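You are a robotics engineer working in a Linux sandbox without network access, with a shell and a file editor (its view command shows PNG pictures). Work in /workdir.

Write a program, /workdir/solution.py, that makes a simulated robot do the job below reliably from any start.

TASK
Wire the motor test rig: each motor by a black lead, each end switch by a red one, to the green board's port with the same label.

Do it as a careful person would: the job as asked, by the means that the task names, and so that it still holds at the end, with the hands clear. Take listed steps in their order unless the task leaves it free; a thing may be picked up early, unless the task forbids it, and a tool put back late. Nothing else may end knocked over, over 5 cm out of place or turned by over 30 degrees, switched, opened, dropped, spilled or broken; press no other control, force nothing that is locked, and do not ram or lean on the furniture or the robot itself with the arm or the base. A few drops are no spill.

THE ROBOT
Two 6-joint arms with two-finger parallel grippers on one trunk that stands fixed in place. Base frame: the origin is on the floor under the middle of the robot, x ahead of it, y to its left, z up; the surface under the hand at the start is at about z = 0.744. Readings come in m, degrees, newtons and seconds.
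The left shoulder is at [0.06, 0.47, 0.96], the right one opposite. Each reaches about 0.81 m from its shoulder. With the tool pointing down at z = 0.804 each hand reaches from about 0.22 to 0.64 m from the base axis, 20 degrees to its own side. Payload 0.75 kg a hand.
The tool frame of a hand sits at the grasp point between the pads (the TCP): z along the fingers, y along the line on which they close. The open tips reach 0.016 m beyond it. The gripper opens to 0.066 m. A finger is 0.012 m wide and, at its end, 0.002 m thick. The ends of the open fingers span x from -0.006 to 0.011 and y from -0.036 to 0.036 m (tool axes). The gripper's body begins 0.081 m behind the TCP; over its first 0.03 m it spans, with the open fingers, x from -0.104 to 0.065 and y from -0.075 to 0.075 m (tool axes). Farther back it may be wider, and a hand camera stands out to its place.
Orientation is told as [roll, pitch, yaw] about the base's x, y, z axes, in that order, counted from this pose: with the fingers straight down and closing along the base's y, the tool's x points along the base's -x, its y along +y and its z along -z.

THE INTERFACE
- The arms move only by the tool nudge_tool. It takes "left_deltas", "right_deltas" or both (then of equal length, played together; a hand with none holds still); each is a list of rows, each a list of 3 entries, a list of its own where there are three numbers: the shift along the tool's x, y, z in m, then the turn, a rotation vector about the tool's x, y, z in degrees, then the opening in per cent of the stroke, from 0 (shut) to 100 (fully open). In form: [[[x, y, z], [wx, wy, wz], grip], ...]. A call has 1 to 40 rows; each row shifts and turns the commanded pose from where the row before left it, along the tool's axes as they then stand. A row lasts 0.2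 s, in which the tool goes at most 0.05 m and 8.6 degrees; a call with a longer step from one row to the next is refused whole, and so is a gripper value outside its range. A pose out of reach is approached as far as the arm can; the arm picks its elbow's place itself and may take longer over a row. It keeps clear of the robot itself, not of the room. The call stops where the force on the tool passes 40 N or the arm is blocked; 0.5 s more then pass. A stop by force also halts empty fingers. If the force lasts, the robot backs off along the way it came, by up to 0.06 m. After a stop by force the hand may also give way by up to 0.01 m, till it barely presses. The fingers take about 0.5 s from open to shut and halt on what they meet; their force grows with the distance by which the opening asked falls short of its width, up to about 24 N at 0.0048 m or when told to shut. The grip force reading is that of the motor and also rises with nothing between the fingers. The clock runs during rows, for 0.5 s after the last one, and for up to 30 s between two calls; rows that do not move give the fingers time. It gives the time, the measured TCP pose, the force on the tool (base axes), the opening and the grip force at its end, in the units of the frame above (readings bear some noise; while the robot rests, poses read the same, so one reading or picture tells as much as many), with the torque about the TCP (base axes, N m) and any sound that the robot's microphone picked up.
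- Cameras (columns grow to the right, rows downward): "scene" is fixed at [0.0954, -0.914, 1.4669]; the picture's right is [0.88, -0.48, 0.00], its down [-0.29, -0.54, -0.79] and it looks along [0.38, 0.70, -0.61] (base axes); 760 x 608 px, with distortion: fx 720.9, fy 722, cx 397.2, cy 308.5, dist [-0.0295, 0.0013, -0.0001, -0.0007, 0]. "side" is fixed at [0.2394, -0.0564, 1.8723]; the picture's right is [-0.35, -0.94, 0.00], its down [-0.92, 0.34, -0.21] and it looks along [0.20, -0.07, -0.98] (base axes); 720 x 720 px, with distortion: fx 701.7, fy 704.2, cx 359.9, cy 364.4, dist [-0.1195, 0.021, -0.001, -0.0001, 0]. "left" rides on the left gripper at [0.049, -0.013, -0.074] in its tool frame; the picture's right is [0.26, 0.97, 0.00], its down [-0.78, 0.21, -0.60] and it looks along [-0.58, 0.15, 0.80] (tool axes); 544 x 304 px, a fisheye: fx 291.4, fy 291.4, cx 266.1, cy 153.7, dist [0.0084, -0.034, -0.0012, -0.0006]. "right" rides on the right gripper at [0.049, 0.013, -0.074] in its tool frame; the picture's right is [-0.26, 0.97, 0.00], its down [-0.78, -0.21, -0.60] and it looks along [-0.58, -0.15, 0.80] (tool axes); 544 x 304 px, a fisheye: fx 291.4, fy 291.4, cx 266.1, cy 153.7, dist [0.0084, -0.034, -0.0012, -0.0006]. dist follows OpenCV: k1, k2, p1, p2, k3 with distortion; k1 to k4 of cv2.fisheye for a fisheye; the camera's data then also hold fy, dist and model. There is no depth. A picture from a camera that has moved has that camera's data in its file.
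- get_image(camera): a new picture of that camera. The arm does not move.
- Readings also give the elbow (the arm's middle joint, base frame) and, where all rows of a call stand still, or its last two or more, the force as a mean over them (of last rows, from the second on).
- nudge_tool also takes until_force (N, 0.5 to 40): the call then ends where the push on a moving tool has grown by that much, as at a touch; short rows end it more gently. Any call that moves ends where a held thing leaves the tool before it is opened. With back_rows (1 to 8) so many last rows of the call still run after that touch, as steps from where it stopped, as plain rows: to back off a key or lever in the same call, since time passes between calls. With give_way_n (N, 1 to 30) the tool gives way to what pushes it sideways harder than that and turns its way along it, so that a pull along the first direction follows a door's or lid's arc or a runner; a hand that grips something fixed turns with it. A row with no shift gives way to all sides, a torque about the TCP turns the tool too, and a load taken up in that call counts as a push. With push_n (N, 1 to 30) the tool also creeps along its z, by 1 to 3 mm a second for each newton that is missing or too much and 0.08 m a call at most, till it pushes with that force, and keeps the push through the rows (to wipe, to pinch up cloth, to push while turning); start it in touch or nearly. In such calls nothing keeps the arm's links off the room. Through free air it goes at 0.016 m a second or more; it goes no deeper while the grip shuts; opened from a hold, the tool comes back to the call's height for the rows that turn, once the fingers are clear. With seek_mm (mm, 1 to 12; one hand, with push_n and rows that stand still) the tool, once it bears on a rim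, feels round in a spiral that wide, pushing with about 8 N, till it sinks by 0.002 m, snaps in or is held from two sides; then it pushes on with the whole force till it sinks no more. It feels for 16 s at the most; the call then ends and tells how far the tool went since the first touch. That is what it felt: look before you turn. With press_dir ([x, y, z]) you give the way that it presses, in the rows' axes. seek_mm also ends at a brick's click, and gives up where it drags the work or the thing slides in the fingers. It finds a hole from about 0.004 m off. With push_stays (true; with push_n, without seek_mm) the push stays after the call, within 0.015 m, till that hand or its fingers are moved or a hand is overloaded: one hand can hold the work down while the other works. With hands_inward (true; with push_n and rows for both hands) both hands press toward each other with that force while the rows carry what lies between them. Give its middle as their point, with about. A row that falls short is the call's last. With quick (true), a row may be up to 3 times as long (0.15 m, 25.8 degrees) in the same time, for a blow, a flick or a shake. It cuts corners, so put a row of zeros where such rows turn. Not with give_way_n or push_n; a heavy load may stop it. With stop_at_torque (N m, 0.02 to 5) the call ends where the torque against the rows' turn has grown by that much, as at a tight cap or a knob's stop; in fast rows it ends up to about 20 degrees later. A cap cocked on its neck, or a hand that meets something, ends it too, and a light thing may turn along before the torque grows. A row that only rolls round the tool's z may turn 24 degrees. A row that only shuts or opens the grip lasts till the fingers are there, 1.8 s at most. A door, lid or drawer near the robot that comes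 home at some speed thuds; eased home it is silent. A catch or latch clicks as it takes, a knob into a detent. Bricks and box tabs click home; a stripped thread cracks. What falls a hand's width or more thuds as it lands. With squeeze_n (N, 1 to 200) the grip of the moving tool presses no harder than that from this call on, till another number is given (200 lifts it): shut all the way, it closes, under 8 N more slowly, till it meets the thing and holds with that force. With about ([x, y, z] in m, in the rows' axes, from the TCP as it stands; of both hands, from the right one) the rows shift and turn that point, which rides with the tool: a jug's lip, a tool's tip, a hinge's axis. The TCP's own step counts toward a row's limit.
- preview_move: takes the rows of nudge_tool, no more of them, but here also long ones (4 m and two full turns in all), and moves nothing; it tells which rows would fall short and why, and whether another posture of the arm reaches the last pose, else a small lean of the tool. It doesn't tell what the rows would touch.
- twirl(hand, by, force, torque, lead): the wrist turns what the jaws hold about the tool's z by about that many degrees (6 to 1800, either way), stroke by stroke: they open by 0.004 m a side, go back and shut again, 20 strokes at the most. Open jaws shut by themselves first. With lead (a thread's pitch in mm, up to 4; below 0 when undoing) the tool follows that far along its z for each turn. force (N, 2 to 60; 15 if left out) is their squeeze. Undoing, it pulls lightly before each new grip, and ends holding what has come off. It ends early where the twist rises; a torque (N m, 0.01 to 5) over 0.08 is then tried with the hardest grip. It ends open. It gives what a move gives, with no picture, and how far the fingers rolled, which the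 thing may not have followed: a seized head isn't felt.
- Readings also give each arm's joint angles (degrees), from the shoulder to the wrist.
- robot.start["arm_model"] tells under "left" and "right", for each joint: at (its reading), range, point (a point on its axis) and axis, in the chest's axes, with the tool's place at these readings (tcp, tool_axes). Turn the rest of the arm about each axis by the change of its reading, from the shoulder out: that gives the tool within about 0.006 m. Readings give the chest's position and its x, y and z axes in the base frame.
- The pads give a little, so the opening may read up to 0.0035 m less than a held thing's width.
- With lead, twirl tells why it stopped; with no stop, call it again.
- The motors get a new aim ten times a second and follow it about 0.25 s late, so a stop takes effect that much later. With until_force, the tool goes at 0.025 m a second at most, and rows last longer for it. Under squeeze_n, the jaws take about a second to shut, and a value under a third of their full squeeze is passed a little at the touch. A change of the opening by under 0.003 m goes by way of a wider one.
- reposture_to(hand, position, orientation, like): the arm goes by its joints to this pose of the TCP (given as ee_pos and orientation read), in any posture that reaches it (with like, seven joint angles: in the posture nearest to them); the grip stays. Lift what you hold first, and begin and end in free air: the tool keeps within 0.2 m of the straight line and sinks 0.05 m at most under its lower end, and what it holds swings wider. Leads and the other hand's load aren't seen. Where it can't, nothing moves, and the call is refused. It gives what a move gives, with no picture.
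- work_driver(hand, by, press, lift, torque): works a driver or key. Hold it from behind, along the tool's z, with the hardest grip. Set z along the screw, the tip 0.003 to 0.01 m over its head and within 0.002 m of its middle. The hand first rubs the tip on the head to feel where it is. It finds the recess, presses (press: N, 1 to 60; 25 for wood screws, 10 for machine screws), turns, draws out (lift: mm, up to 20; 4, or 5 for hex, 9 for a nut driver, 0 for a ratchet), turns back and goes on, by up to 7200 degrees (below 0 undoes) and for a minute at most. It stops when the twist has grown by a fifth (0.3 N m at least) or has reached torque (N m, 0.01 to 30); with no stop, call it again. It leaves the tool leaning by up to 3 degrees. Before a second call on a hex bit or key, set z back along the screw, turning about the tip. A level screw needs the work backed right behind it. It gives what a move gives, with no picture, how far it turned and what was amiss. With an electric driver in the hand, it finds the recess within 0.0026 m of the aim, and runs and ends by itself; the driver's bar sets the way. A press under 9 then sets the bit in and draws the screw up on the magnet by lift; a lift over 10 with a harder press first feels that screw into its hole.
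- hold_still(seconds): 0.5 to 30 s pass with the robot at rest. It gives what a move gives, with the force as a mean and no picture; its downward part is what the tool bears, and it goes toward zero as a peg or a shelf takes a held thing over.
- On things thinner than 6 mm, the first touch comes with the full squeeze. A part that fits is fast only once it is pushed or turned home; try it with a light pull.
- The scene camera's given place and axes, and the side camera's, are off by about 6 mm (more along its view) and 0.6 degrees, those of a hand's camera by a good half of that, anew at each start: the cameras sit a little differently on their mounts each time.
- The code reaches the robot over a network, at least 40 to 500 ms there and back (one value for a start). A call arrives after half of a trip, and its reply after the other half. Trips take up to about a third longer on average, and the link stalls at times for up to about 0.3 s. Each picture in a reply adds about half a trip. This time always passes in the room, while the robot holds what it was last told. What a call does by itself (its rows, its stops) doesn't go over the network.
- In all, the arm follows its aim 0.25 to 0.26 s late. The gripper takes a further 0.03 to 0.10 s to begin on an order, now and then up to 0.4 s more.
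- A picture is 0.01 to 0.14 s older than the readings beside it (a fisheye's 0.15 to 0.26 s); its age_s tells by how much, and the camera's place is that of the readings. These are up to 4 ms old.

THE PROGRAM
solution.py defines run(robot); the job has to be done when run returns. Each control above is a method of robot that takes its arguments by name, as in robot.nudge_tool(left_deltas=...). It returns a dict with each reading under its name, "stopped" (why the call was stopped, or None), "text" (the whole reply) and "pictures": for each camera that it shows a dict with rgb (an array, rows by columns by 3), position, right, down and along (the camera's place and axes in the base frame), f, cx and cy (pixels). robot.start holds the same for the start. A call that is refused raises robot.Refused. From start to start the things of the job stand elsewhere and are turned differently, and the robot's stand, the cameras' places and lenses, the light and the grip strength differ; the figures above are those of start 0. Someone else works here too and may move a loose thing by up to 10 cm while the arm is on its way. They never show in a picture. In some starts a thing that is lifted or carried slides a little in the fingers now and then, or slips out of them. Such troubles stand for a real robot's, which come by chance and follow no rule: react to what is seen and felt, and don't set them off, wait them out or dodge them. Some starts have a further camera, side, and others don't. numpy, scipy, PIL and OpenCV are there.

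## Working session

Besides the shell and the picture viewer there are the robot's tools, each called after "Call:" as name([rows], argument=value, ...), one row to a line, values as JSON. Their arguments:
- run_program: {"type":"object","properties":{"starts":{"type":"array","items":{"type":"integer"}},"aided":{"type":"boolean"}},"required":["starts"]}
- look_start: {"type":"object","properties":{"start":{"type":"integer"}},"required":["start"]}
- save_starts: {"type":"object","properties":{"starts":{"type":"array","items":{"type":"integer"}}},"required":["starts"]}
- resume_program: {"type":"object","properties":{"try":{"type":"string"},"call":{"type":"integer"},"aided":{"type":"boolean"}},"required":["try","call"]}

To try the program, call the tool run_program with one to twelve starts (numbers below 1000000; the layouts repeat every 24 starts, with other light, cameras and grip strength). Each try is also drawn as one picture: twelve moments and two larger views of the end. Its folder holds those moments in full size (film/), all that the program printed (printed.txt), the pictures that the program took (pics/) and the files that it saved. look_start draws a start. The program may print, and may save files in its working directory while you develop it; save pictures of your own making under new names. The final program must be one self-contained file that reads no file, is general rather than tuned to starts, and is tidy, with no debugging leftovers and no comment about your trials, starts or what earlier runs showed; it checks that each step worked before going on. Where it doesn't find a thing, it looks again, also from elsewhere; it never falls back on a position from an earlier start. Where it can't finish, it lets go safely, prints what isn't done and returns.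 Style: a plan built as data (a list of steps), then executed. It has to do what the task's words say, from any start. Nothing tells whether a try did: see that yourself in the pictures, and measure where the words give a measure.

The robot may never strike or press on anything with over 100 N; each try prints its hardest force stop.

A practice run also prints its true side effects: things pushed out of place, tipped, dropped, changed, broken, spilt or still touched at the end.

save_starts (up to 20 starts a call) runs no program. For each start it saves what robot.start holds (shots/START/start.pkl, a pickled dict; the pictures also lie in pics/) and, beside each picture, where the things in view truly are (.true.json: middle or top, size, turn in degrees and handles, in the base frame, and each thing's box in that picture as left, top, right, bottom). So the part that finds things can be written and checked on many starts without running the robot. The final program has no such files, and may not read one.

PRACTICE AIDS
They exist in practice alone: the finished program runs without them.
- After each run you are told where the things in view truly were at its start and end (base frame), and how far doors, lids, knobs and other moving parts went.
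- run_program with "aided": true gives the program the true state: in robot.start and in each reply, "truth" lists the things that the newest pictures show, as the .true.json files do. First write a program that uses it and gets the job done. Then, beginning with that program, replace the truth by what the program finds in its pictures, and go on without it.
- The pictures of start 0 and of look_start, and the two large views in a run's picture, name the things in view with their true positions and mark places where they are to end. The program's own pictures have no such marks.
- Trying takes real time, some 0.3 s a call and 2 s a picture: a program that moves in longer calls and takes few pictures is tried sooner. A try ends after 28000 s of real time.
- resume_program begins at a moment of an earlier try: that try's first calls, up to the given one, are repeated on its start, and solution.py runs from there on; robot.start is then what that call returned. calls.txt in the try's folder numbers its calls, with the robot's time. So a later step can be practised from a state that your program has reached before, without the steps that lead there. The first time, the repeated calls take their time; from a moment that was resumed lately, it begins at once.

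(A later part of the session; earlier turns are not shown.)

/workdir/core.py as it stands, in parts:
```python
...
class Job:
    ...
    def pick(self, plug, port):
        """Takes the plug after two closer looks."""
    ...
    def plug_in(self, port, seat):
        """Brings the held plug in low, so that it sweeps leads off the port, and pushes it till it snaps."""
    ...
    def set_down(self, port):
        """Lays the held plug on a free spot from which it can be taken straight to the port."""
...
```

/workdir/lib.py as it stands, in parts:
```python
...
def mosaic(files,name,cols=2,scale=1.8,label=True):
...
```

View /workdir/v/m.png

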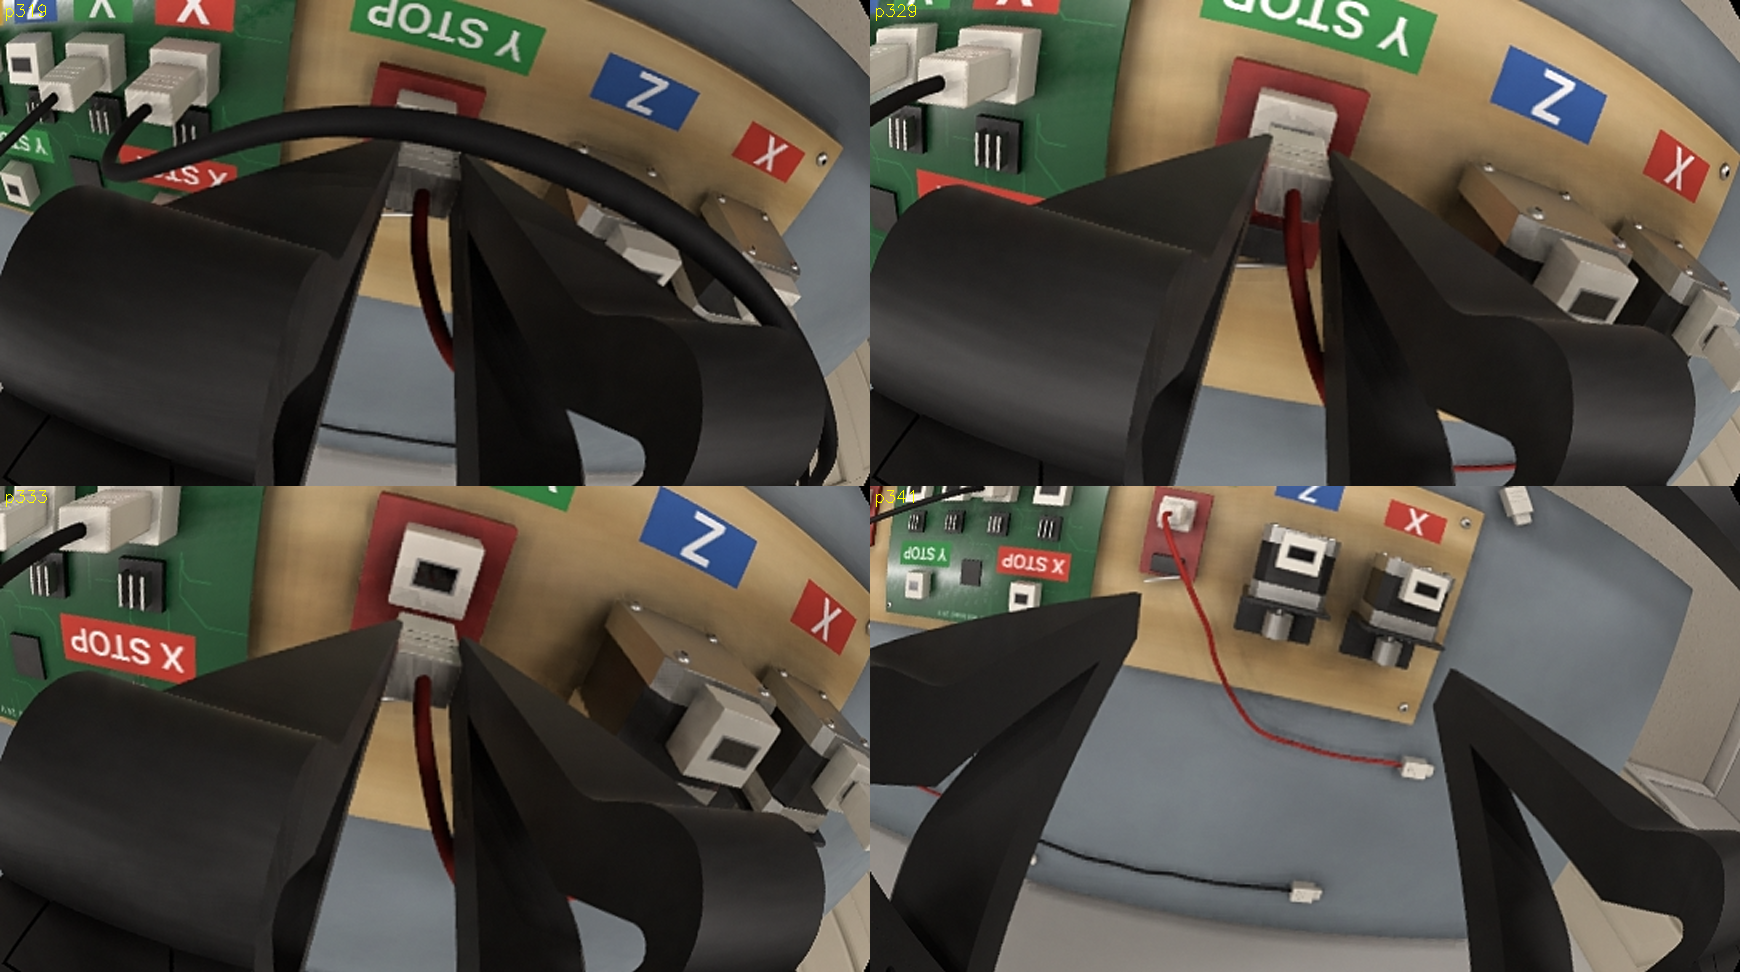

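```bash
cd /workdir; for p in "1 220 224" "2 505 508" "3 590 593" "3 643 646" "4 238 241" "5 217 220" "3 151 158" ; do set -- $p; echo == $1; awk "/#$(($2-2)) /,/#$3 /" runs/020_start$1/log.txt | cut -c1-150 | grep -v 'rest#'; done
```

```text
== 1
    #218 nud r 3 {'squeeze_n': 200} [0.448, -0.3559, 0.7815] [-0.9, -22.5, 4.5] F [4.9, 0.0, -0.4] op 0.0162 q [-29.5, 13.5, 42.8] t 472.8
    #219 nud r 5  [0.4562, -0.3549, 0.8155] [-1.1, -20.9, 4.6] F [-0.8, 0.1, -1.7] op 0.0162 q [-16.9, 21.9, 29.4] t 474.5
    #220 look r 25 0.96 s0 [-0.2  0.  -0.1] pinch [  83.  -137.8   56. ]
   held#220 b6 pinch[  2.5 -13.2] sc 0.64  (guess b12 [  1.2 -12.1])
> #220 plug_in(1) 
    #221 rep r 0  [0.4556, -0.3558, 0.8152] [-1.5, -20.7, 4.8] F [-0.2, 0.0, 0.4] op 0.0162 q [-17.2, 22.3, 29.5] t 475.8
  ! #222 nudge_tool heard=pop stopped=None
    #222 nud r 15  [0.3277, -0.1958, 0.8366] [1.7, -10.0, 3.8] F [0.8, 1.6, 0.7] op 0.0162 q [-9.1, 39.7, 51.4] t 479.5
    #223 look r 381 0.83 s0 [ 0.1  0.2 -0.2] pinch [-47.9  21.7  78.3]
   held#223 b6 pinch[  2.6 -13. ] sc 0.75  (guess b6 [  2.5 -13.2])
    #224 nud r 4  [0.3247, -0.1956, 0.8128] [2.1, -9.7, 5.0] F [0.2, 0.9, 1.4] op 0.0162 q [-9.0, 35.0, 50.5] t 481.4
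== 2
    #503 nud l 3 {'squeeze_n': 200} [0.3966, 0.0178, 0.7787] [1.2, -21.6, -2.9] F [4.9, -3.8, 1.3] op 0.0119 q [-24.1, 51.4, 70.9] t 1213.5
    #504 nud l 5  [0.3971, 0.016, 0.8106] [2.4, -20.2, -4.1] F [-0.6, 0.6, -0.6] op 0.0119 q [-21.4, 57.2, 66.3] t 1215.4
    #505 look l 42 0.91 s0 [-0.2  0.   0.1] pinch [ 76.7 152.5  53.5]
   held#505 b15 pinch[  2.7 -11.8] sc 0.44  (guess b16 [  2.3 -13.2])
   held#505 b14 pinch[  2.2 -11.4] sc 0.44  (guess b16 [  2.3 -13.2])
> #505 plug_in(10) 
    #506 rep l 0  [0.3968, 0.0161, 0.8111] [2.4, -20.1, -4.1] F [0.4, -0.5, 0.6] op 0.0119 q [-21.3, 57.4, 66.3] t 1217.5
  ! #507 nudge_tool heard=pop stopped=None
    #507 nud l 13  [0.2749, 0.0031, 0.8322] [0.8, -16.2, -2.9] F [1.0, -0.9, 1.8] op 0.0119 q [-18.1, 58.1, 77.5] t 1221.1
    #508 look l 303 0.71 s0 [-0.1 -0.1 -0.1] pinch [-46.  139.4  74.8]
== 3
    #588 nud r 3 {'squeeze_n': 200} [0.399, -0.1654, 0.7816] [-3.8, -22.5, 7.4] F [6.0, 1.0, -1.8] op 0.0156 q [-34.6, 32.5, 70.8] t 1255.0
    #589 nud r 5  [0.4046, -0.1649, 0.8203] [-4.6, -21.2, 8.4] F [0.4, 0.1, -1.5] op 0.0156 q [-27.9, 39.0, 61.7] t 1256.7
    #590 look r 32 0.86 s0 [0.3 0.  0.2] pinch [ 80.5 -90.5  63.7]
   held#590 b9 pinch[  2.  -14.9] sc 0.59  (guess b14 [  2.4 -13.9])
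> #590 plug_in(1) 
    #591 rep r 0  [0.4054, -0.1651, 0.8208] [-4.7, -21.4, 8.5] F [0.3, 0.7, 0.1] op 0.0156 q [-28.2, 39.0, 61.7] t 1258.0
  ! #592 nudge_tool heard=pop stopped=None
    #592 nud r 13  [0.2778, -0.0571, 0.8359] [-2.0, -12.9, 5.9] F [0.8, -0.5, 1.0] op 0.0156 q [-15.3, 53.6, 70.4] t 1261.2
    #593 look r 353 0.74 s0 [-0.2 -0.3 -0. ] pinch [-49.7  20.5  81. ]
== 3
    #641 nud l 3 {'squeeze_n': 200} [0.3981, 0.1362, 0.7807] [-3.2, -19.1, 5.6] F [4.6, -1.8, -1.2] op 0.0155 q [-25.0, 34.4, 74.8] t 1349.7
    #642 nud l 5  [0.404, 0.133, 0.8156] [-2.5, -18.2, 4.8] F [-0.2, -0.8, -3.1] op 0.0155 q [-20.6, 40.8, 68.6] t 1351.3
    #643 look l None pinch [ 83.8 213.6  59.4]
   held#643 b17 pinch[  3.7 -16. ] sc 0.54  (guess b14 [  6.4 -12.9])
> #643 plug_in(7) 
    #644 rep l 0  [0.4039, 0.1329, 0.8158] [-2.5, -18.2, 4.9] F [-0.2, 0.1, 0.4] op 0.0155 q [-20.4, 40.9, 68.6] t 1352.6
  ! #645 nudge_tool heard=pop stopped=None
    #645 nud l 12  [0.2786, 0.1323, 0.8728] [-4.3, -15.0, 4.1] F [-0.1, 0.7, 1.7] op 0.0155 q [-16.9, 45.6, 77.5] t 1355.6
    #646 look l 198 0.74 s0 [-0.1 -0.1 -0.2] pinch [-40.6 214.2 116.3]
== 4
    #236 nud l 3 {'squeeze_n': 200} [0.4004, 0.1613, 0.782] [-0.5, -20.7, 1.9] F [5.5, -2.4, -1.6] op 0.0121 q [-29.5, 33.0, 74.1] t 567.5
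    #237 nud l 5  [0.4066, 0.1593, 0.8166] [0.4, -19.2, 1.3] F [-0.4, 0.1, -1.4] op 0.0121 q [-23.4, 39.9, 66.3] t 569.4
    #238 look l 25 1.00 s1 [-0.6 -0.  -0.3] pinch [ 83.3 140.1  59.7]
   held#238 b7 pinch[  1.  -14.9] sc 0.63  (guess b16 [  0.3 -14.5])
> #238 plug_in(10) 
    #239 rep l 0  [0.4069, 0.1595, 0.8174] [0.3, -19.4, 1.6] F [0.9, -0.8, 0.2] op 0.0121 q [-23.6, 39.9, 66.6] t 571.4
  ! #240 nudge_tool heard=pop stopped=None
    #240 nud l 13  [0.2843, 0.1597, 0.8359] [-0.7, -7.2, 1.3] F [1.0, 0.0, 0.3] op 0.0121 q [-8.2, 44.8, 64.0] t 574.9
    #241 look l 251 0.68 s1 [-0.6  0.1  0.1] pinch [-42.2 139.4  77.9]
== 5
    #215 nud r 3 {'squeeze_n': 200} [0.4513, -0.4082, 0.7842] [-0.4, -21.5, 1.6] F [3.4, -1.0, -1.1] op 0.0158 q [-17.5, 12.7, 25.7] t 454.1
    #216 nud r 5  [0.4609, -0.4055, 0.8208] [-0.6, -19.9, 2.2] F [0.9, -0.3, -2.1] op 0.0158 q [-9.3, 22.5, 16.7] t 455.7
    #217 look r None pinch [  87.6 -178.5   63.8]
   held#217 b13 pinch[  0.8 -13.7] sc 0.60  (guess b16 [  0.8 -12. ])
> #217 plug_in(3) 
    #218 rep r 0  [0.4604, -0.4055, 0.8207] [-0.7, -19.7, 2.4] F [-1.6, 0.5, -0.9] op 0.0158 q [-9.1, 22.7, 16.4] t 456.9
  ! #219 nudge_tool heard=pop stopped=None
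    #219 nud r 14  [0.3267, -0.2849, 0.8361] [1.3, -15.0, 0.9] F [1.3, -0.7, 1.2] op 0.0158 q [-16.9, 29.8, 52.6] t 460.4
    #220 look r 267 0.79 s1 [-0.3  0.3 -0.1] pinch [-47.  -60.3  79. ]
== 3
    #149 nud r 3 {'squeeze_n': 200} [0.4, 0.0135, 0.7771] [-5.6, -23.7, 6.4] F [4.4, 0.4, -0.4] op 0.0118 q [-26.3, 60.5, 69.0] t 339.6
    #150 nud r 5  [0.3977, 0.0197, 0.8055] [-7.0, -21.9, 8.0] F [0.3, 0.2, -2.0] op 0.0118 q [-23.7, 67.1, 64.2] t 341.3
    #151 look r 114 0.88 s1 [-0.5  0.3 -0.6] pinch [73.7 94.7 49.7]
   held#151 b6 pinch[  2.  -10.5] sc 0.55  (guess b16 [  0.3 -12.5])
> #151 plug_in(5) 
    #152 rep r 0  [0.3981, 0.0194, 0.8053] [-7.0, -22.0, 8.1] F [0.6, 1.0, 1.4] op 0.0118 q [-23.9, 66.9, 64.3] t 342.6
    #153 nud r 11  [0.3459, -0.1219, 0.8323] [-2.1, -9.1, 6.8] F [-0.2, 2.1, 0.7] op 0.0118 q [-10.4, 50.9, 53.8] t 345.4
    #154 look r 215 0.83 s0 [-0.4 -0.1 -0.1] pinch [ 17.8 -43.5  78. ]
   held#154 b8 pinch[  0.8 -13.3] sc 0.55  (guess b6 [  2.  -10.5])
    #155 nud r 3  [0.3474, -0.1297, 0.8104] [-3.0, -10.4, 6.2] F [0.2, 1.7, 0.3] op 0.0118 q [-13.3, 47.0, 57.0] t 347.1
  ! #156 nudge_tool heard=pop stopped=None
    #156 nud r 3  [0.3675, -0.1334, 0.8074] [-4.0, -9.6, 5.9] F [-2.8, -2.8, 0.9] op 0.0118 q [-12.7, 49.2, 54.3] t 348.3
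    #157 look r 182 0.87 s1 [-0.3  0.2 -0.5] pinch [ 39.8 -55.7  52.5]
    #158 nud r 2  [0.3665, -0.1277, 0.8061] [-3.7, -9.8, 6.3] F [-2.1, -2.7, 1.4] op 0.0118 q [-12.8, 49.0, 54.4] t 349.7
```

```bash
cd /workdir; python3 -c "
from lib import *
f=lambda s,n:f'runs/020_start{s}/p{n:03d}.png'
mosaic([f(1,220),f(1,223),f(5,217),f(5,220),f(4,238),f(4,241),f(2,505),f(2,508),f(3,590),f(3,593),f(3,643),f(3,646)],'m',4,0.9)"
```

```text
(no output)
```

View /workdir/v/m.png

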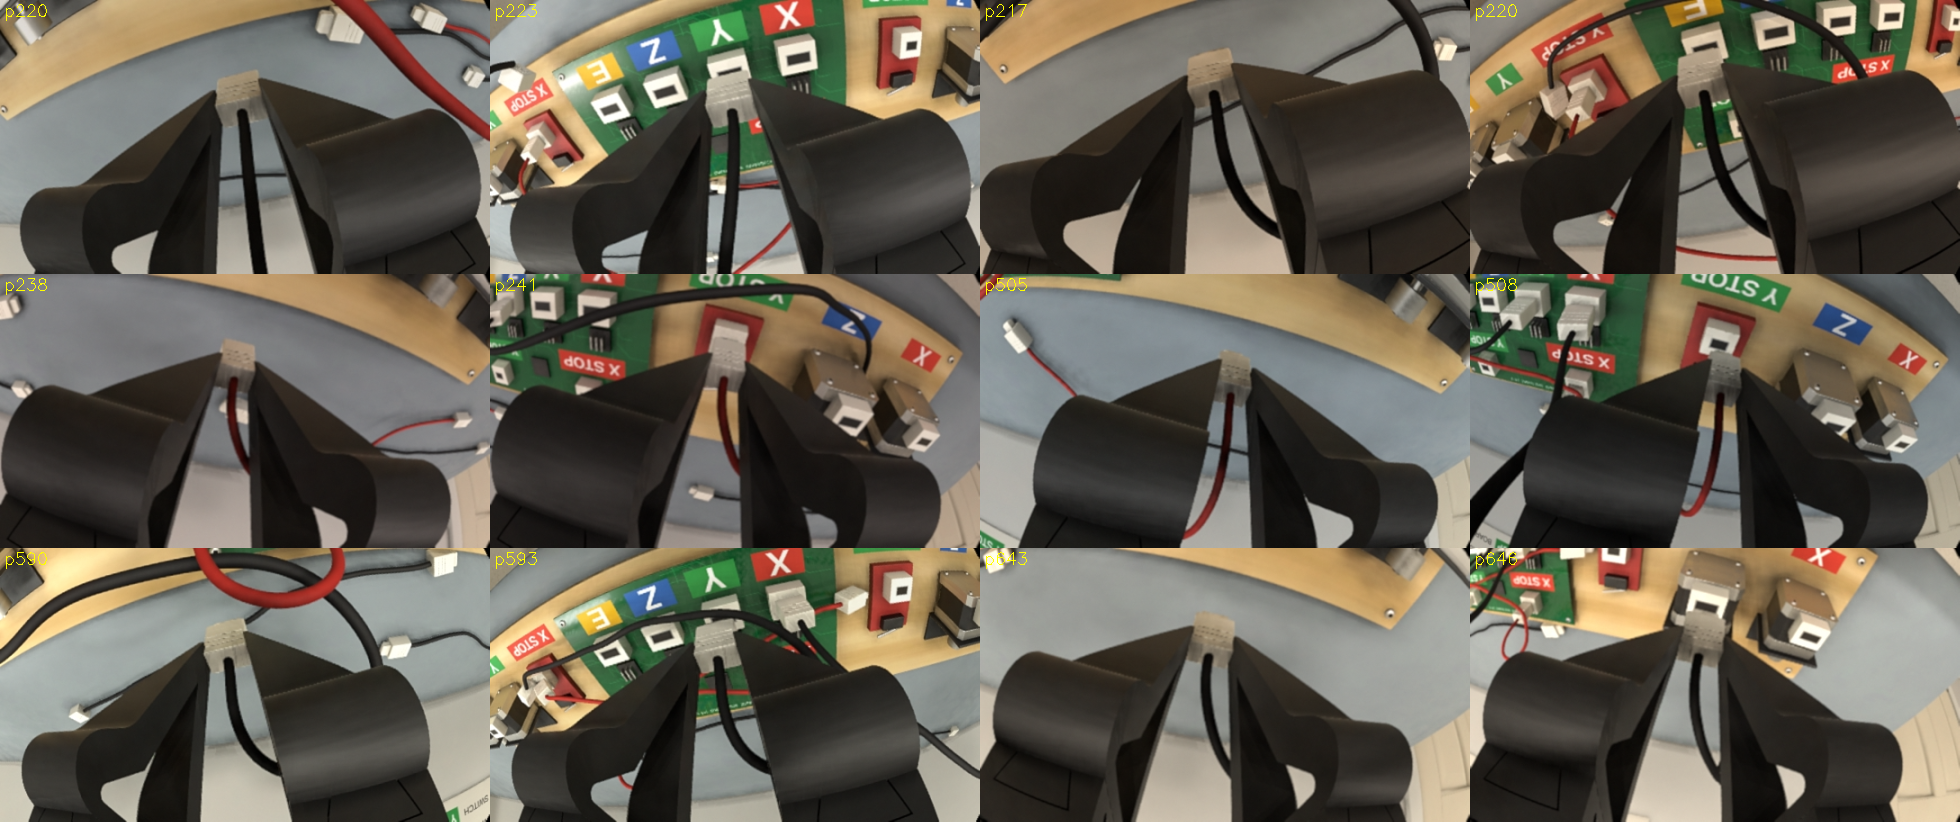

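```bash
cd /workdir; python3 -c "
from lib import *
ims=[]
for s in (0,2,5,4):
    im=cv2.imread(f'runs/020_start{s}/end_scene.jpg')[...,::-1]; ims.append(im[180:600,100:480])
mosaic(ims,'m',4,1.3)
ims=[]
for s in (2,5):
    fs=sorted(glob.glob(f'runs/020_start{s}/p[0-9]*.png'))[-6:]; ims+=fs
mosaic(ims,'m2',3,1.1)"; for s in 1 5 3 4 2; do echo == $s; grep 'pick(' runs/020_start$s/log.txt | sed 's/> #//; s/pick//' | tr '\n' ' '; echo; done
```

```text
== 1
51 (r[ 153.6 -258.2    6.2]h-114,11)  100 (r[209.7   0.6   6.1]h33,4)  155 (B[ 187.7 -375.8    6.4]h-86,8)  201 (B[217.3 -64.4   6.4]h57,1)  252 (B[ 218.6 -437.8    6.3]h-98,9)  302 (B[ 226.9 -134.2    6.3]h38,3)  355 (B[ 95.2 -75.5   5.5]h-108,2)  405 (B[130.9 215.1   5.4]h86,7)  460 (r[ 96.2 -13.1   6. ]h-108,5)  508 (r[173.4 178.8   5.5]h81,10)  589 (r[154.5 156.3   5.6]h133,10)  650 (B[162.5  63.2   6. ]h-110,6)  683 (B[126.  159.8   5.3]h-89,6)  712 (B[125.1 160.5   6. ]h-90,6)  742 (B[125.9 159.8   5.4]h-89,6)  
== 5
51 (r[ 104.2 -326.3    5.7]h-90,11)  97 (r[176.3  30.7   6.8]h58,4)  147 (B[235.5 -17.1   6.1]h88,9)  197 (B[ 203.8 -452.9    6.4]h-58,3)  248 (B[ 196.1 -270.6    6.2]h-72,8)  294 (B[104.1  17.9   5.6]h92,1)  344 (B[190.1 450.2   5.9]h90,6)  398 (B[178.9  94.8   6.5]h-74,0)  427 (B[199.   97.1   6.3]h-59,0)  482 (r[145.8 404.3   5.8]h92,10)  514 (r[117.3 321.6   5.4]h84,10)  576 (r[167.  46.   6.]h-63,5)  628 (B[143.1   5.    6.4]h-99,2)  677 (B[168.2 192.9   5.4]h71,7)  
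== 3
45 (r[133.3  97.4   5.5]h-84,10)  98 (r[ 87.4 394.8   6. ]h78,5)  128 (r[157.6 126.1   6.4]h68,5)  195 (r[135.4 -80.8   6. ]h82,11)  245 (r[  88.8 -375.3    5.4]h-92,4)  297 (B[211.2 397.3   5.3]h83,6)  348 (B[210.6 107.3   5.9]h-47,0)  432 (B[154.8  82.    5.8]h-96,0)  463 (B[137.   60.    5.2]h-84,0)  516 (B[215.2  19.1   5.2]h97,8)  569 (B[ 230.7 -365.4    5.9]h-43,1)  620 (B[178.4  34.7   5.4]h-93,7)  673 (B[236.6 343.4   5.8]h40,2)  702 (B[251.4 133.5   6.6]h-26,2)  
== 4
44 (B[174.2 360.    5.2]h91,7)  93 (B[179.7  25.6   5.5]h-77,2)  127 (B[230.5  63.9   5.8]h-39,2)  184 (B[ 94.4 115.7   5.4]h-102,6)  216 (r[154.2 105.    5.5]h-82,10)  278 (r[114.8 335.5   5.5]h96,5)  330 (B[184.9 163.9   5.9]h-101,6)  380 (B[159.  479.    5.9]h84,0)  432 (B[226.1 -69.3   5.5]h98,9)  483 (B[ 234.6 -424.     6. ]h-42,3)  550 (r[ 106.1 -423.4    5.6]h-95,11)  600 (r[ 124.2 -116.     5.3]h85,4)  630 (r[ 147.5 -114.8    5.4]h81,4)  663 (r[145.8 -87.3   5.4]h83,4)  
== 2
43 (B[ 130.4 -436.2    6. ]h-109,9)  89 (B[ 200.9 -101.2    6. ]h60,3)  145 (B[ 126.4 -380.9    5.4]h-88,8)  197 (B[119.   -9.    6.3]h99,1)  251 (r[ 150.5 -120.5    5.3]h74,11)  301 (r[  80.  -348.4    5.5]h-107,4)  363 (B[ 52.5 414.2   5.6]h107,6)  427 (B[147.8  69.2   5.5]h-81,0)  481 (r[147.7 342.2   5.7]h86,10)  533 (r[122.3  -5.7   6.2]h-95,5)  585 (B[228.4 420.1   6.2]h94,7)  647 (B[240.2  79.4   5.4]h-30,2)  
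```

View /workdir/v/m2.png

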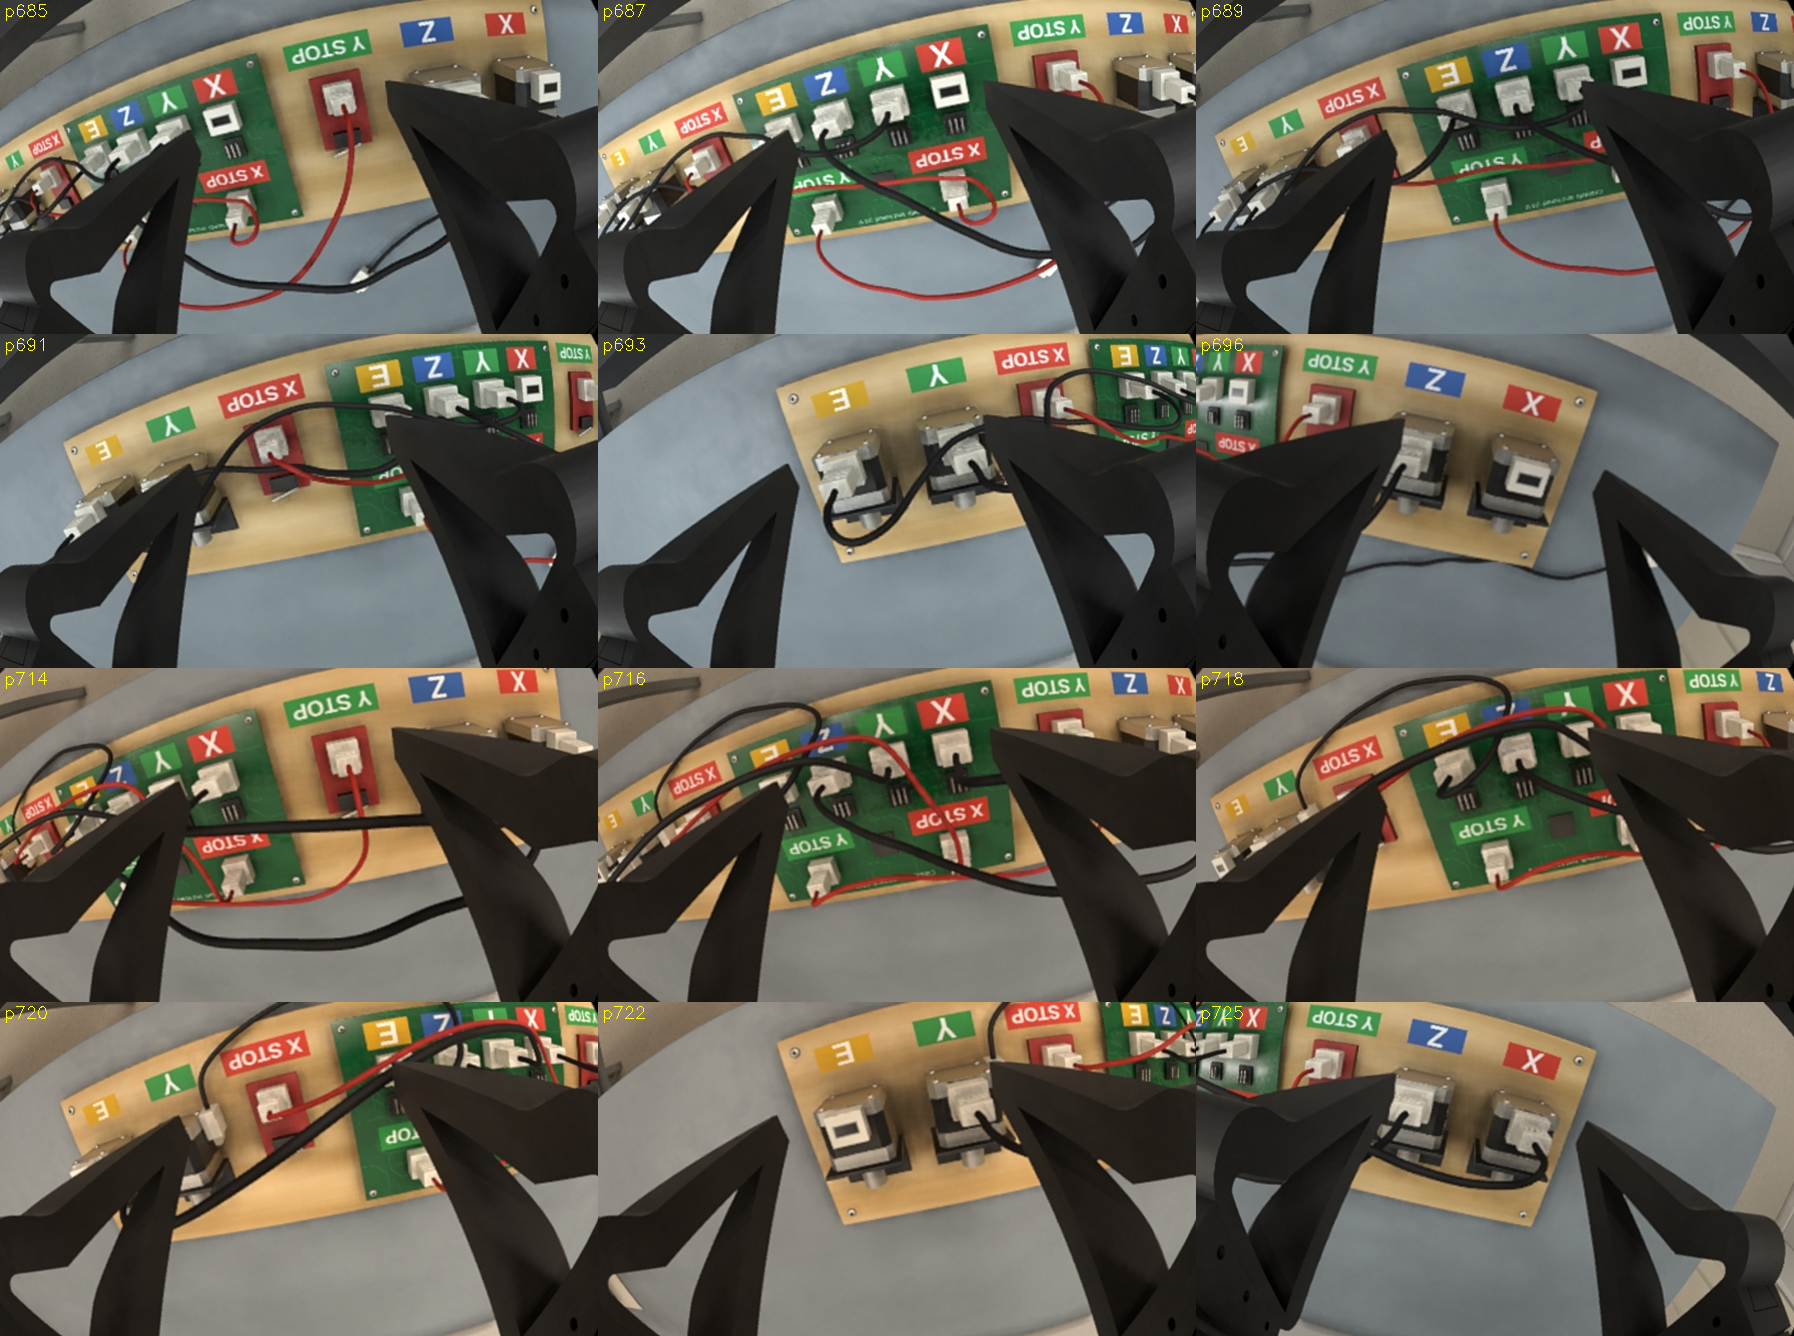

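```bash
cd /workdir
cat > stats.py <<'E'
import re,sys,glob
for d in sys.argv[1:]:
  for f in sorted(glob.glob(f'runs/{d}*/log.txt')):
    L=open(f).read().split('\n'); print('==',f)
    cur=''
    for l in L:
        if l.startswith('> ') and 'pick(' in l:
            if cur: print(cur)
            m=re.search(r'#(\d+) pick\((\w+)\[(.*)\]h(-?\d+),(\d+)',l); v=[float(x) for x in m[3].split()]
            cur=f'#{m[1]} {m[2]}{v[0]:.0f},{v[1]:.0f} h{m[4]}>{m[5]}'
        elif l.startswith('   grasp'): cur+=' '+l.split()[1][0].upper()+l.split()[2][1]
        elif l.startswith('   held#'):
            m=re.search(r'b(-?\d+) pinch\[(.*?)\] sc (\S+)',l); v=[float(x) for x in m[2].split()]; cur+=f' {m[1]}/{-v[1]:.0f}/{m[3][2:]}'
        elif l.startswith('< pivot_pose'): cur+=' P'+l.split(',')[1][:-1]
        elif 'plug_in(' in l: cur+=' IN'
        elif 'set_down(' in l: cur+=' DOWN'
        elif l.startswith('  !'):
            m=re.search(r'#(\d+) \S+ heard=(.*) stopped=(.*)',l); w=re.search(r'\[(.*)\]',m[3])
            cur+=' '+(m[2].upper()+'#'+m[1] if m[2] not in('None','snap') else 'snap' if m[2]=='snap' else 'MISS' if w else 'STOP:'+m[3][:40])+(str([round(float(x)*1000) for x in w[1].split(',')]).replace(' ','') if w else '')
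        elif 'TROUBLE' in l and ('advance' in l): cur+=' !'+l.split('TROUBLE')[1]
    print(cur)
E
python3 stats.py 020_start0 020_start2 020_start4 020_start5
```

```text
== runs/020_start0/log.txt
#55 B148,-364 h-87>8 RS 63/14/79 P-0.22 62/14/71 15/11/51 IN 14/12/57 snap[0,1,-4]
#106 B114,16 h90>1 RS 62/17/77 P-0.01 64/17/74 7/13/55 IN 8/13/62 snap[0,0,-4]
#160 B85,378 h103>6 LS 65/15/77 P0.29 64/15/78 12/11/63 IN 8/10/60 14/10/58 snap[0,1,-4]
#222 B151,60 h-76>0 RS 65/16/75 P0.08 66/16/73 27/15/49 43/15/56 P0.08 50/15/68 12/13/53 IN 11/14/64 snap[0,0,-4]
#294 r116,116 h-87>10 LS 62/16/78 P0.15 61/16/73 8/12/54 IN 4/12/49 -9/12/57 0/11/70 snap[-4,4,-7] POP, POP#340
#356 r115,345 h91>5 LM DOWN
#387 r130,228 h103>5 RS 62/19/81 P-0.02 63/19/57 9/16/55 IN 8/16/53 snap[-2,-3,-7]
#440 B210,-60 h94>9 RS 62/19/77 P-0.17 63/18/72 1/18/42 48/17/58 P-0.17 55/18/69 12/15/58 IN 11/15/58 snap[-3,3,-6]
#501 B252,-407 h-30>3 RS 67/16/76 P-0.09 63/16/52 16/14/51 IN 17/14/49 -9/16/53 MISS[-4,-4,-6] -7/14/41 -27/17/49 -31/16/48 -33/17/49 -30/17/21 -53/21/31 DOWN ! the held plug isn't made out
#573 B126,-362 h-165>3 RS 68/18/81 P-0.09 64/17/51 10/15/54 IN 7/15/52 snap[-2,-2,-7]
#630 r163,-266 h-109>11 RS 63/18/75 P-0.15 62/17/73 12/15/51 IN 12/16/42 21/17/46 snap[-1,0,-7]
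#679 r227,-25 h18>4 RS 62/16/79 P0.02 62/16/69 29/14/56 P0.02 32/14/55 7/13/49 6/13/49 IN 6/13/60 10/12/61 snap[-2,-2,-7]
#755 B272,-55 h-85>2 RS 62/18/65 P-0.02 63/18/74 18/17/55 IN 20/18/61 17/14/57 snap[0,0,-4]
#817 B207,169 h49>7 RS 61/15/74 P0.18 61/15/73 19/11/53 IN 18/11/53 snap[0,1,-5]
== runs/020_start2/log.txt
#43 B130,-436 h-109>9 RS 62/18/77 P-0.23 62/18/75 17/16/61 IN 19/16/60 snap[1,-1,-6]
#89 B201,-101 h60>3 RS 64/14/77 P-0.08 66/14/74 10/11/61 IN 10/12/57 snap[0,-1,-4]
#145 B126,-381 h-88>8 RS 62/16/81 P-0.22 65/16/73 13/15/60 IN 14/13/61 snap[-4,-3,-6]
#197 B119,-9 h99>1 RS 62/18/84 P-0.01 62/17/78 6/14/64 IN 5/14/61 snap[-1,-3,-7]
#251 r150,-120 h74>11 RS 61/16/81 P-0.14 61/16/72 14/14/62 IN 14/14/68 snap[-4,-2,-8]
#301 r80,-348 h-107>4 RS 64/17/81 P-0.02 65/17/59 18/16/60 IN 21/16/55 26/14/51 snap[-2,-3,-7]
#363 B52,414 h107>6 LS 62/19/79 P0.28 62/18/76 6/15/55 IN 5/13/56 13/13/53 snap[0,1,-5]
#427 B148,69 h-81>0 LS 62/18/75 P0.09 65/18/72 -1/12/48 -1/12/48 IN 2/12/65 snap[-2,3,-7]
#481 r148,342 h86>10 LS 63/17/72 P0.15 64/17/68 15/12/44 14/11/44 IN POP#507 16/12/48 13/12/48 snap[-3,1,-6] POP#519
#533 r122,-6 h-95>5 RS 61/18/75 P-0.02 64/18/73 20/16/61 IN 19/16/60 snap[1,0,-6]
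#585 B228,420 h94>7 LS 62/17/76 P0.22 62/17/74 5/13/53 IN 3/13/52 0/13/46 19/12/66 snap[-2,4,-7]
#647 B240,79 h-30>2 RS 65/18/76 P0.1 66/18/73 20/17/61 IN 20/16/62 snap[-4,-2,-7]
== runs/020_start4/log.txt
#44 B174,360 h91>7 LS 61/16/78 P0.24 67/17/75 10/14/69 IN 10/14/64 snap[-2,2,-7]
#93 B180,26 h-77>2 LS 52/16/40 62/23/79 DOWN ! the plug sits badly in the fingers
#127 B230,64 h-39>2 LS 65/17/74 P0.01 66/17/71 8/13/62 IN 8/12/69 snap[-1,3,-6]
#184 B94,116 h-102>6 LM DOWN
#216 r154,105 h-82>10 LS 62/18/76 P0.14 61/18/73 7/15/63 IN POP#240 8/15/61 16/14/67 snap[0,1,-6]
#278 r115,336 h96>5 LS 64/17/74 P0.02 66/17/70 13/15/59 IN 10/13/59 snap[-1,1,-6]
#330 B185,164 h-101>6 LS 63/16/76 P0.28 65/16/74 9/14/59 IN 9/14/68 snap[0,1,-5]
#380 B159,479 h84>0 LS 62/16/77 P0.08 59/15/56 12/14/60 IN 15/15/57 snap[0,0,-4]
#432 B226,-69 h98>9 RS 63/20/82 P-0.28 65/19/78 16/18/63 IN 16/17/61 snap[-2,-2,-7]
#483 B235,-424 h-42>3 RS 68/17/76 P-0.09 64/17/54 13/14/70 IN 9/13/64 8/14/55 snap[0,-1,-6]
#550 r106,-423 h-95>11 RS 66/16/73 P-0.15 65/16/72 11/15/65 IN 10/14/62 snap[0,3,-6]
#600 r124,-116 h85>4 RM DOWN
#630 r148,-115 h81>4 RM DOWN
#663 r146,-87 h83>4 RM DOWN
== runs/020_start5/log.txt
#51 r104,-326 h-90>11 RS 63/15/75 P-0.15 63/15/72 13/12/57 IN 13/13/55 snap[-3,0,-7]
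#97 r176,31 h58>4 RS 64/16/70 P-0.02 67/17/74 12/13/68 IN 12/13/62 snap[0,0,-4]
#147 B236,-17 h88>9 RS 58/18/74 P-0.28 65/18/68 12/16/61 IN 13/17/62 snap[-1,1,-7]
#197 B204,-453 h-58>3 RS 66/16/74 P-0.18 67/16/50 13/14/60 IN POP#219 14/15/67 snap[0,0,-4]
#248 B196,-271 h-72>8 RS 62/16/76 P-0.19 60/15/70 13/14/59 IN 13/14/62 snap[0,0,-4]
#294 B104,18 h92>1 RS 65/18/80 P-0.01 65/17/68 7/14/64 IN 7/13/68 snap[-4,0,-7]
#344 B190,450 h90>6 LS 75/16/74 P0.29 76/16/78 18/12/58 IN 20/11/56 snap[-2,2,-7]
#398 B179,95 h-74>0 RM DOWN
#427 B199,97 h-59>0 RS 71/16/74 P0.09 72/16/77 14/10/59 IN 17/10/63 snap[0,1,-5]
#482 r146,404 h92>10 LM DOWN
#514 r117,322 h84>10 RS 61/17/73 P0.15 62/17/72 13/15/64 IN 10/13/51 8/14/53 snap[0,0,-4]
#576 r167,46 h-63>5 RS 63/16/71 P-0.02 64/16/72 14/13/61 IN 14/13/68 snap[0,-1,-5]
#628 B143,5 h-99>2 RS 63/15/79 P-0.02 63/15/75 14/14/61 IN 9/15/62 snap[0,1,-4]
#677 B168,193 h71>7 RS 60/20/76 P0.18 59/19/78 9/15/68 IN 10/15/61 snap[-2,-3,-7]
```

```bash
cd /workdir; python3 stats.py 020_start1 020_start3 | cut -c1-260; python3 -c "
from lib import *
mosaic(['runs/020_start4/s600.jpg','runs/020_start4/s663.jpg','runs/020_start1/s650.jpg'],'m',1,1.2)"
```

```text
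== runs/020_start1/log.txt
#51 r154,-258 h-114>11 RS 61/17/77 P-0.15 61/17/72 10/14/58 IN 11/16/59 snap[0,0,-5]
#100 r210,1 h33>4 RS 65/16/76 P0.03 67/16/78 8/14/66 IN 8/15/68 snap[-2,-3,-7]
#155 B188,-376 h-86>8 RS 63/19/80 P-0.3 61/18/72 8/16/57 IN 8/16/72 snap[-2,-1,-7]
#201 B217,-64 h57>1 RS 62/16/71 P-0.14 63/16/73 6/13/64 IN POP#222 6/13/75 snap[0,0,-5]
#252 B219,-438 h-98>9 RS 62/18/79 P-0.3 63/18/70 12/16/59 IN 11/15/63 snap[-4,1,-7]
#302 B227,-134 h38>3 RS 65/16/75 P-0.14 65/16/73 6/14/67 IN 6/15/75 snap[0,-1,-6]
#355 B95,-76 h-108>2 RS 63/17/80 P0.09 63/17/79 12/13/64 IN 15/14/68 snap[1,-1,-6]
#405 B131,215 h86>7 RS 61/18/81 P0.18 65/18/77 6/14/68 IN -1/12/61 snap[-2,-5,-7]
#460 r96,-13 h-108>5 RS 62/17/78 P-0.06 63/17/58 15/13/52 IN 14/14/63 snap[-2,-1,-8]
#508 r173,179 h81>10 RS 61/16/76 P0.15 61/16/70 14/14/63 IN POP#531 14/13/64 16/13/67 15/13/64 17/12/66 DOWN ! the plug doesn't snap into the port POP#573
#589 r154,156 h133>10 RS 63/17/80 P0.14 64/16/76 15/12/61 IN 15/12/61 17/11/61 snap[0,-1,-6] THUD, THUD#647
#650 B162,63 h-110>6 RM DOWN
#683 B126,160 h-89>6 ! the fingers hold no plug
#712 B125,160 h-90>6 ! the fingers hold no plug
#742 B126,160 h-89>6 RM DOWN
== runs/020_start3/log.txt
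#45 r133,97 h-84>10 LS 61/16/75 P0.14 63/16/77 10/14/59 IN 13/12/62 snap[-3,3,-7]
#98 r87,395 h78>5 LM DOWN
#128 r158,126 h68>5 RS 61/16/72 P0.1 61/16/74 6/10/55 IN 8/13/55 POP#156 9/11/58 snap[-2,-3,-7]
#195 r135,-81 h82>11 RS 65/17/62 P-0.14 66/17/73 17/15/53 IN 16/16/54 snap[-1,-1,-8]
#245 r89,-375 h-92>4 RS 62/15/71 P-0.09 59/14/62 8/11/55 IN 6/12/53 snap[0,-3,-6] POP#276
#297 B211,397 h83>6 LS 65/17/80 P0.29 66/17/74 16/15/57 IN 18/17/65 snap[0,1,-6]
#348 B211,107 h-47>0 LS 68/15/79 P0.1 67/15/70 -7/12/62 IN -3/14/57 MISS[-31,-5,-17] 4/14/56 5/11/53 4/10/48 10/15/56 DOWN ! the plug doesn't snap into the port
#432 B155,82 h-96>0 DOWN ! the fingers hold no plug
#463 B137,60 h-84>0 LS 63/17/78 P0.1 65/17/69 10/14/57 IN 9/16/68 snap[-1,6,-7]
#516 B215,19 h97>8 RS 60/13/80 P-0.21 62/13/75 11/11/54 IN 14/12/62 snap[-2,-1,-7]
#569 B231,-365 h-43>1 RS 64/17/75 P-0.09 62/17/57 9/15/59 IN POP#592 9/16/69 snap[0,0,-5]
#620 B178,35 h-93>7 LS 65/17/79 P0.21 68/17/73 17/16/54 IN POP#645 19/16/60 snap[-2,3,-7] POP#659
#673 B237,343 h40>2 LM DOWN
#702 B251,134 h-26>2 LM DOWN
```

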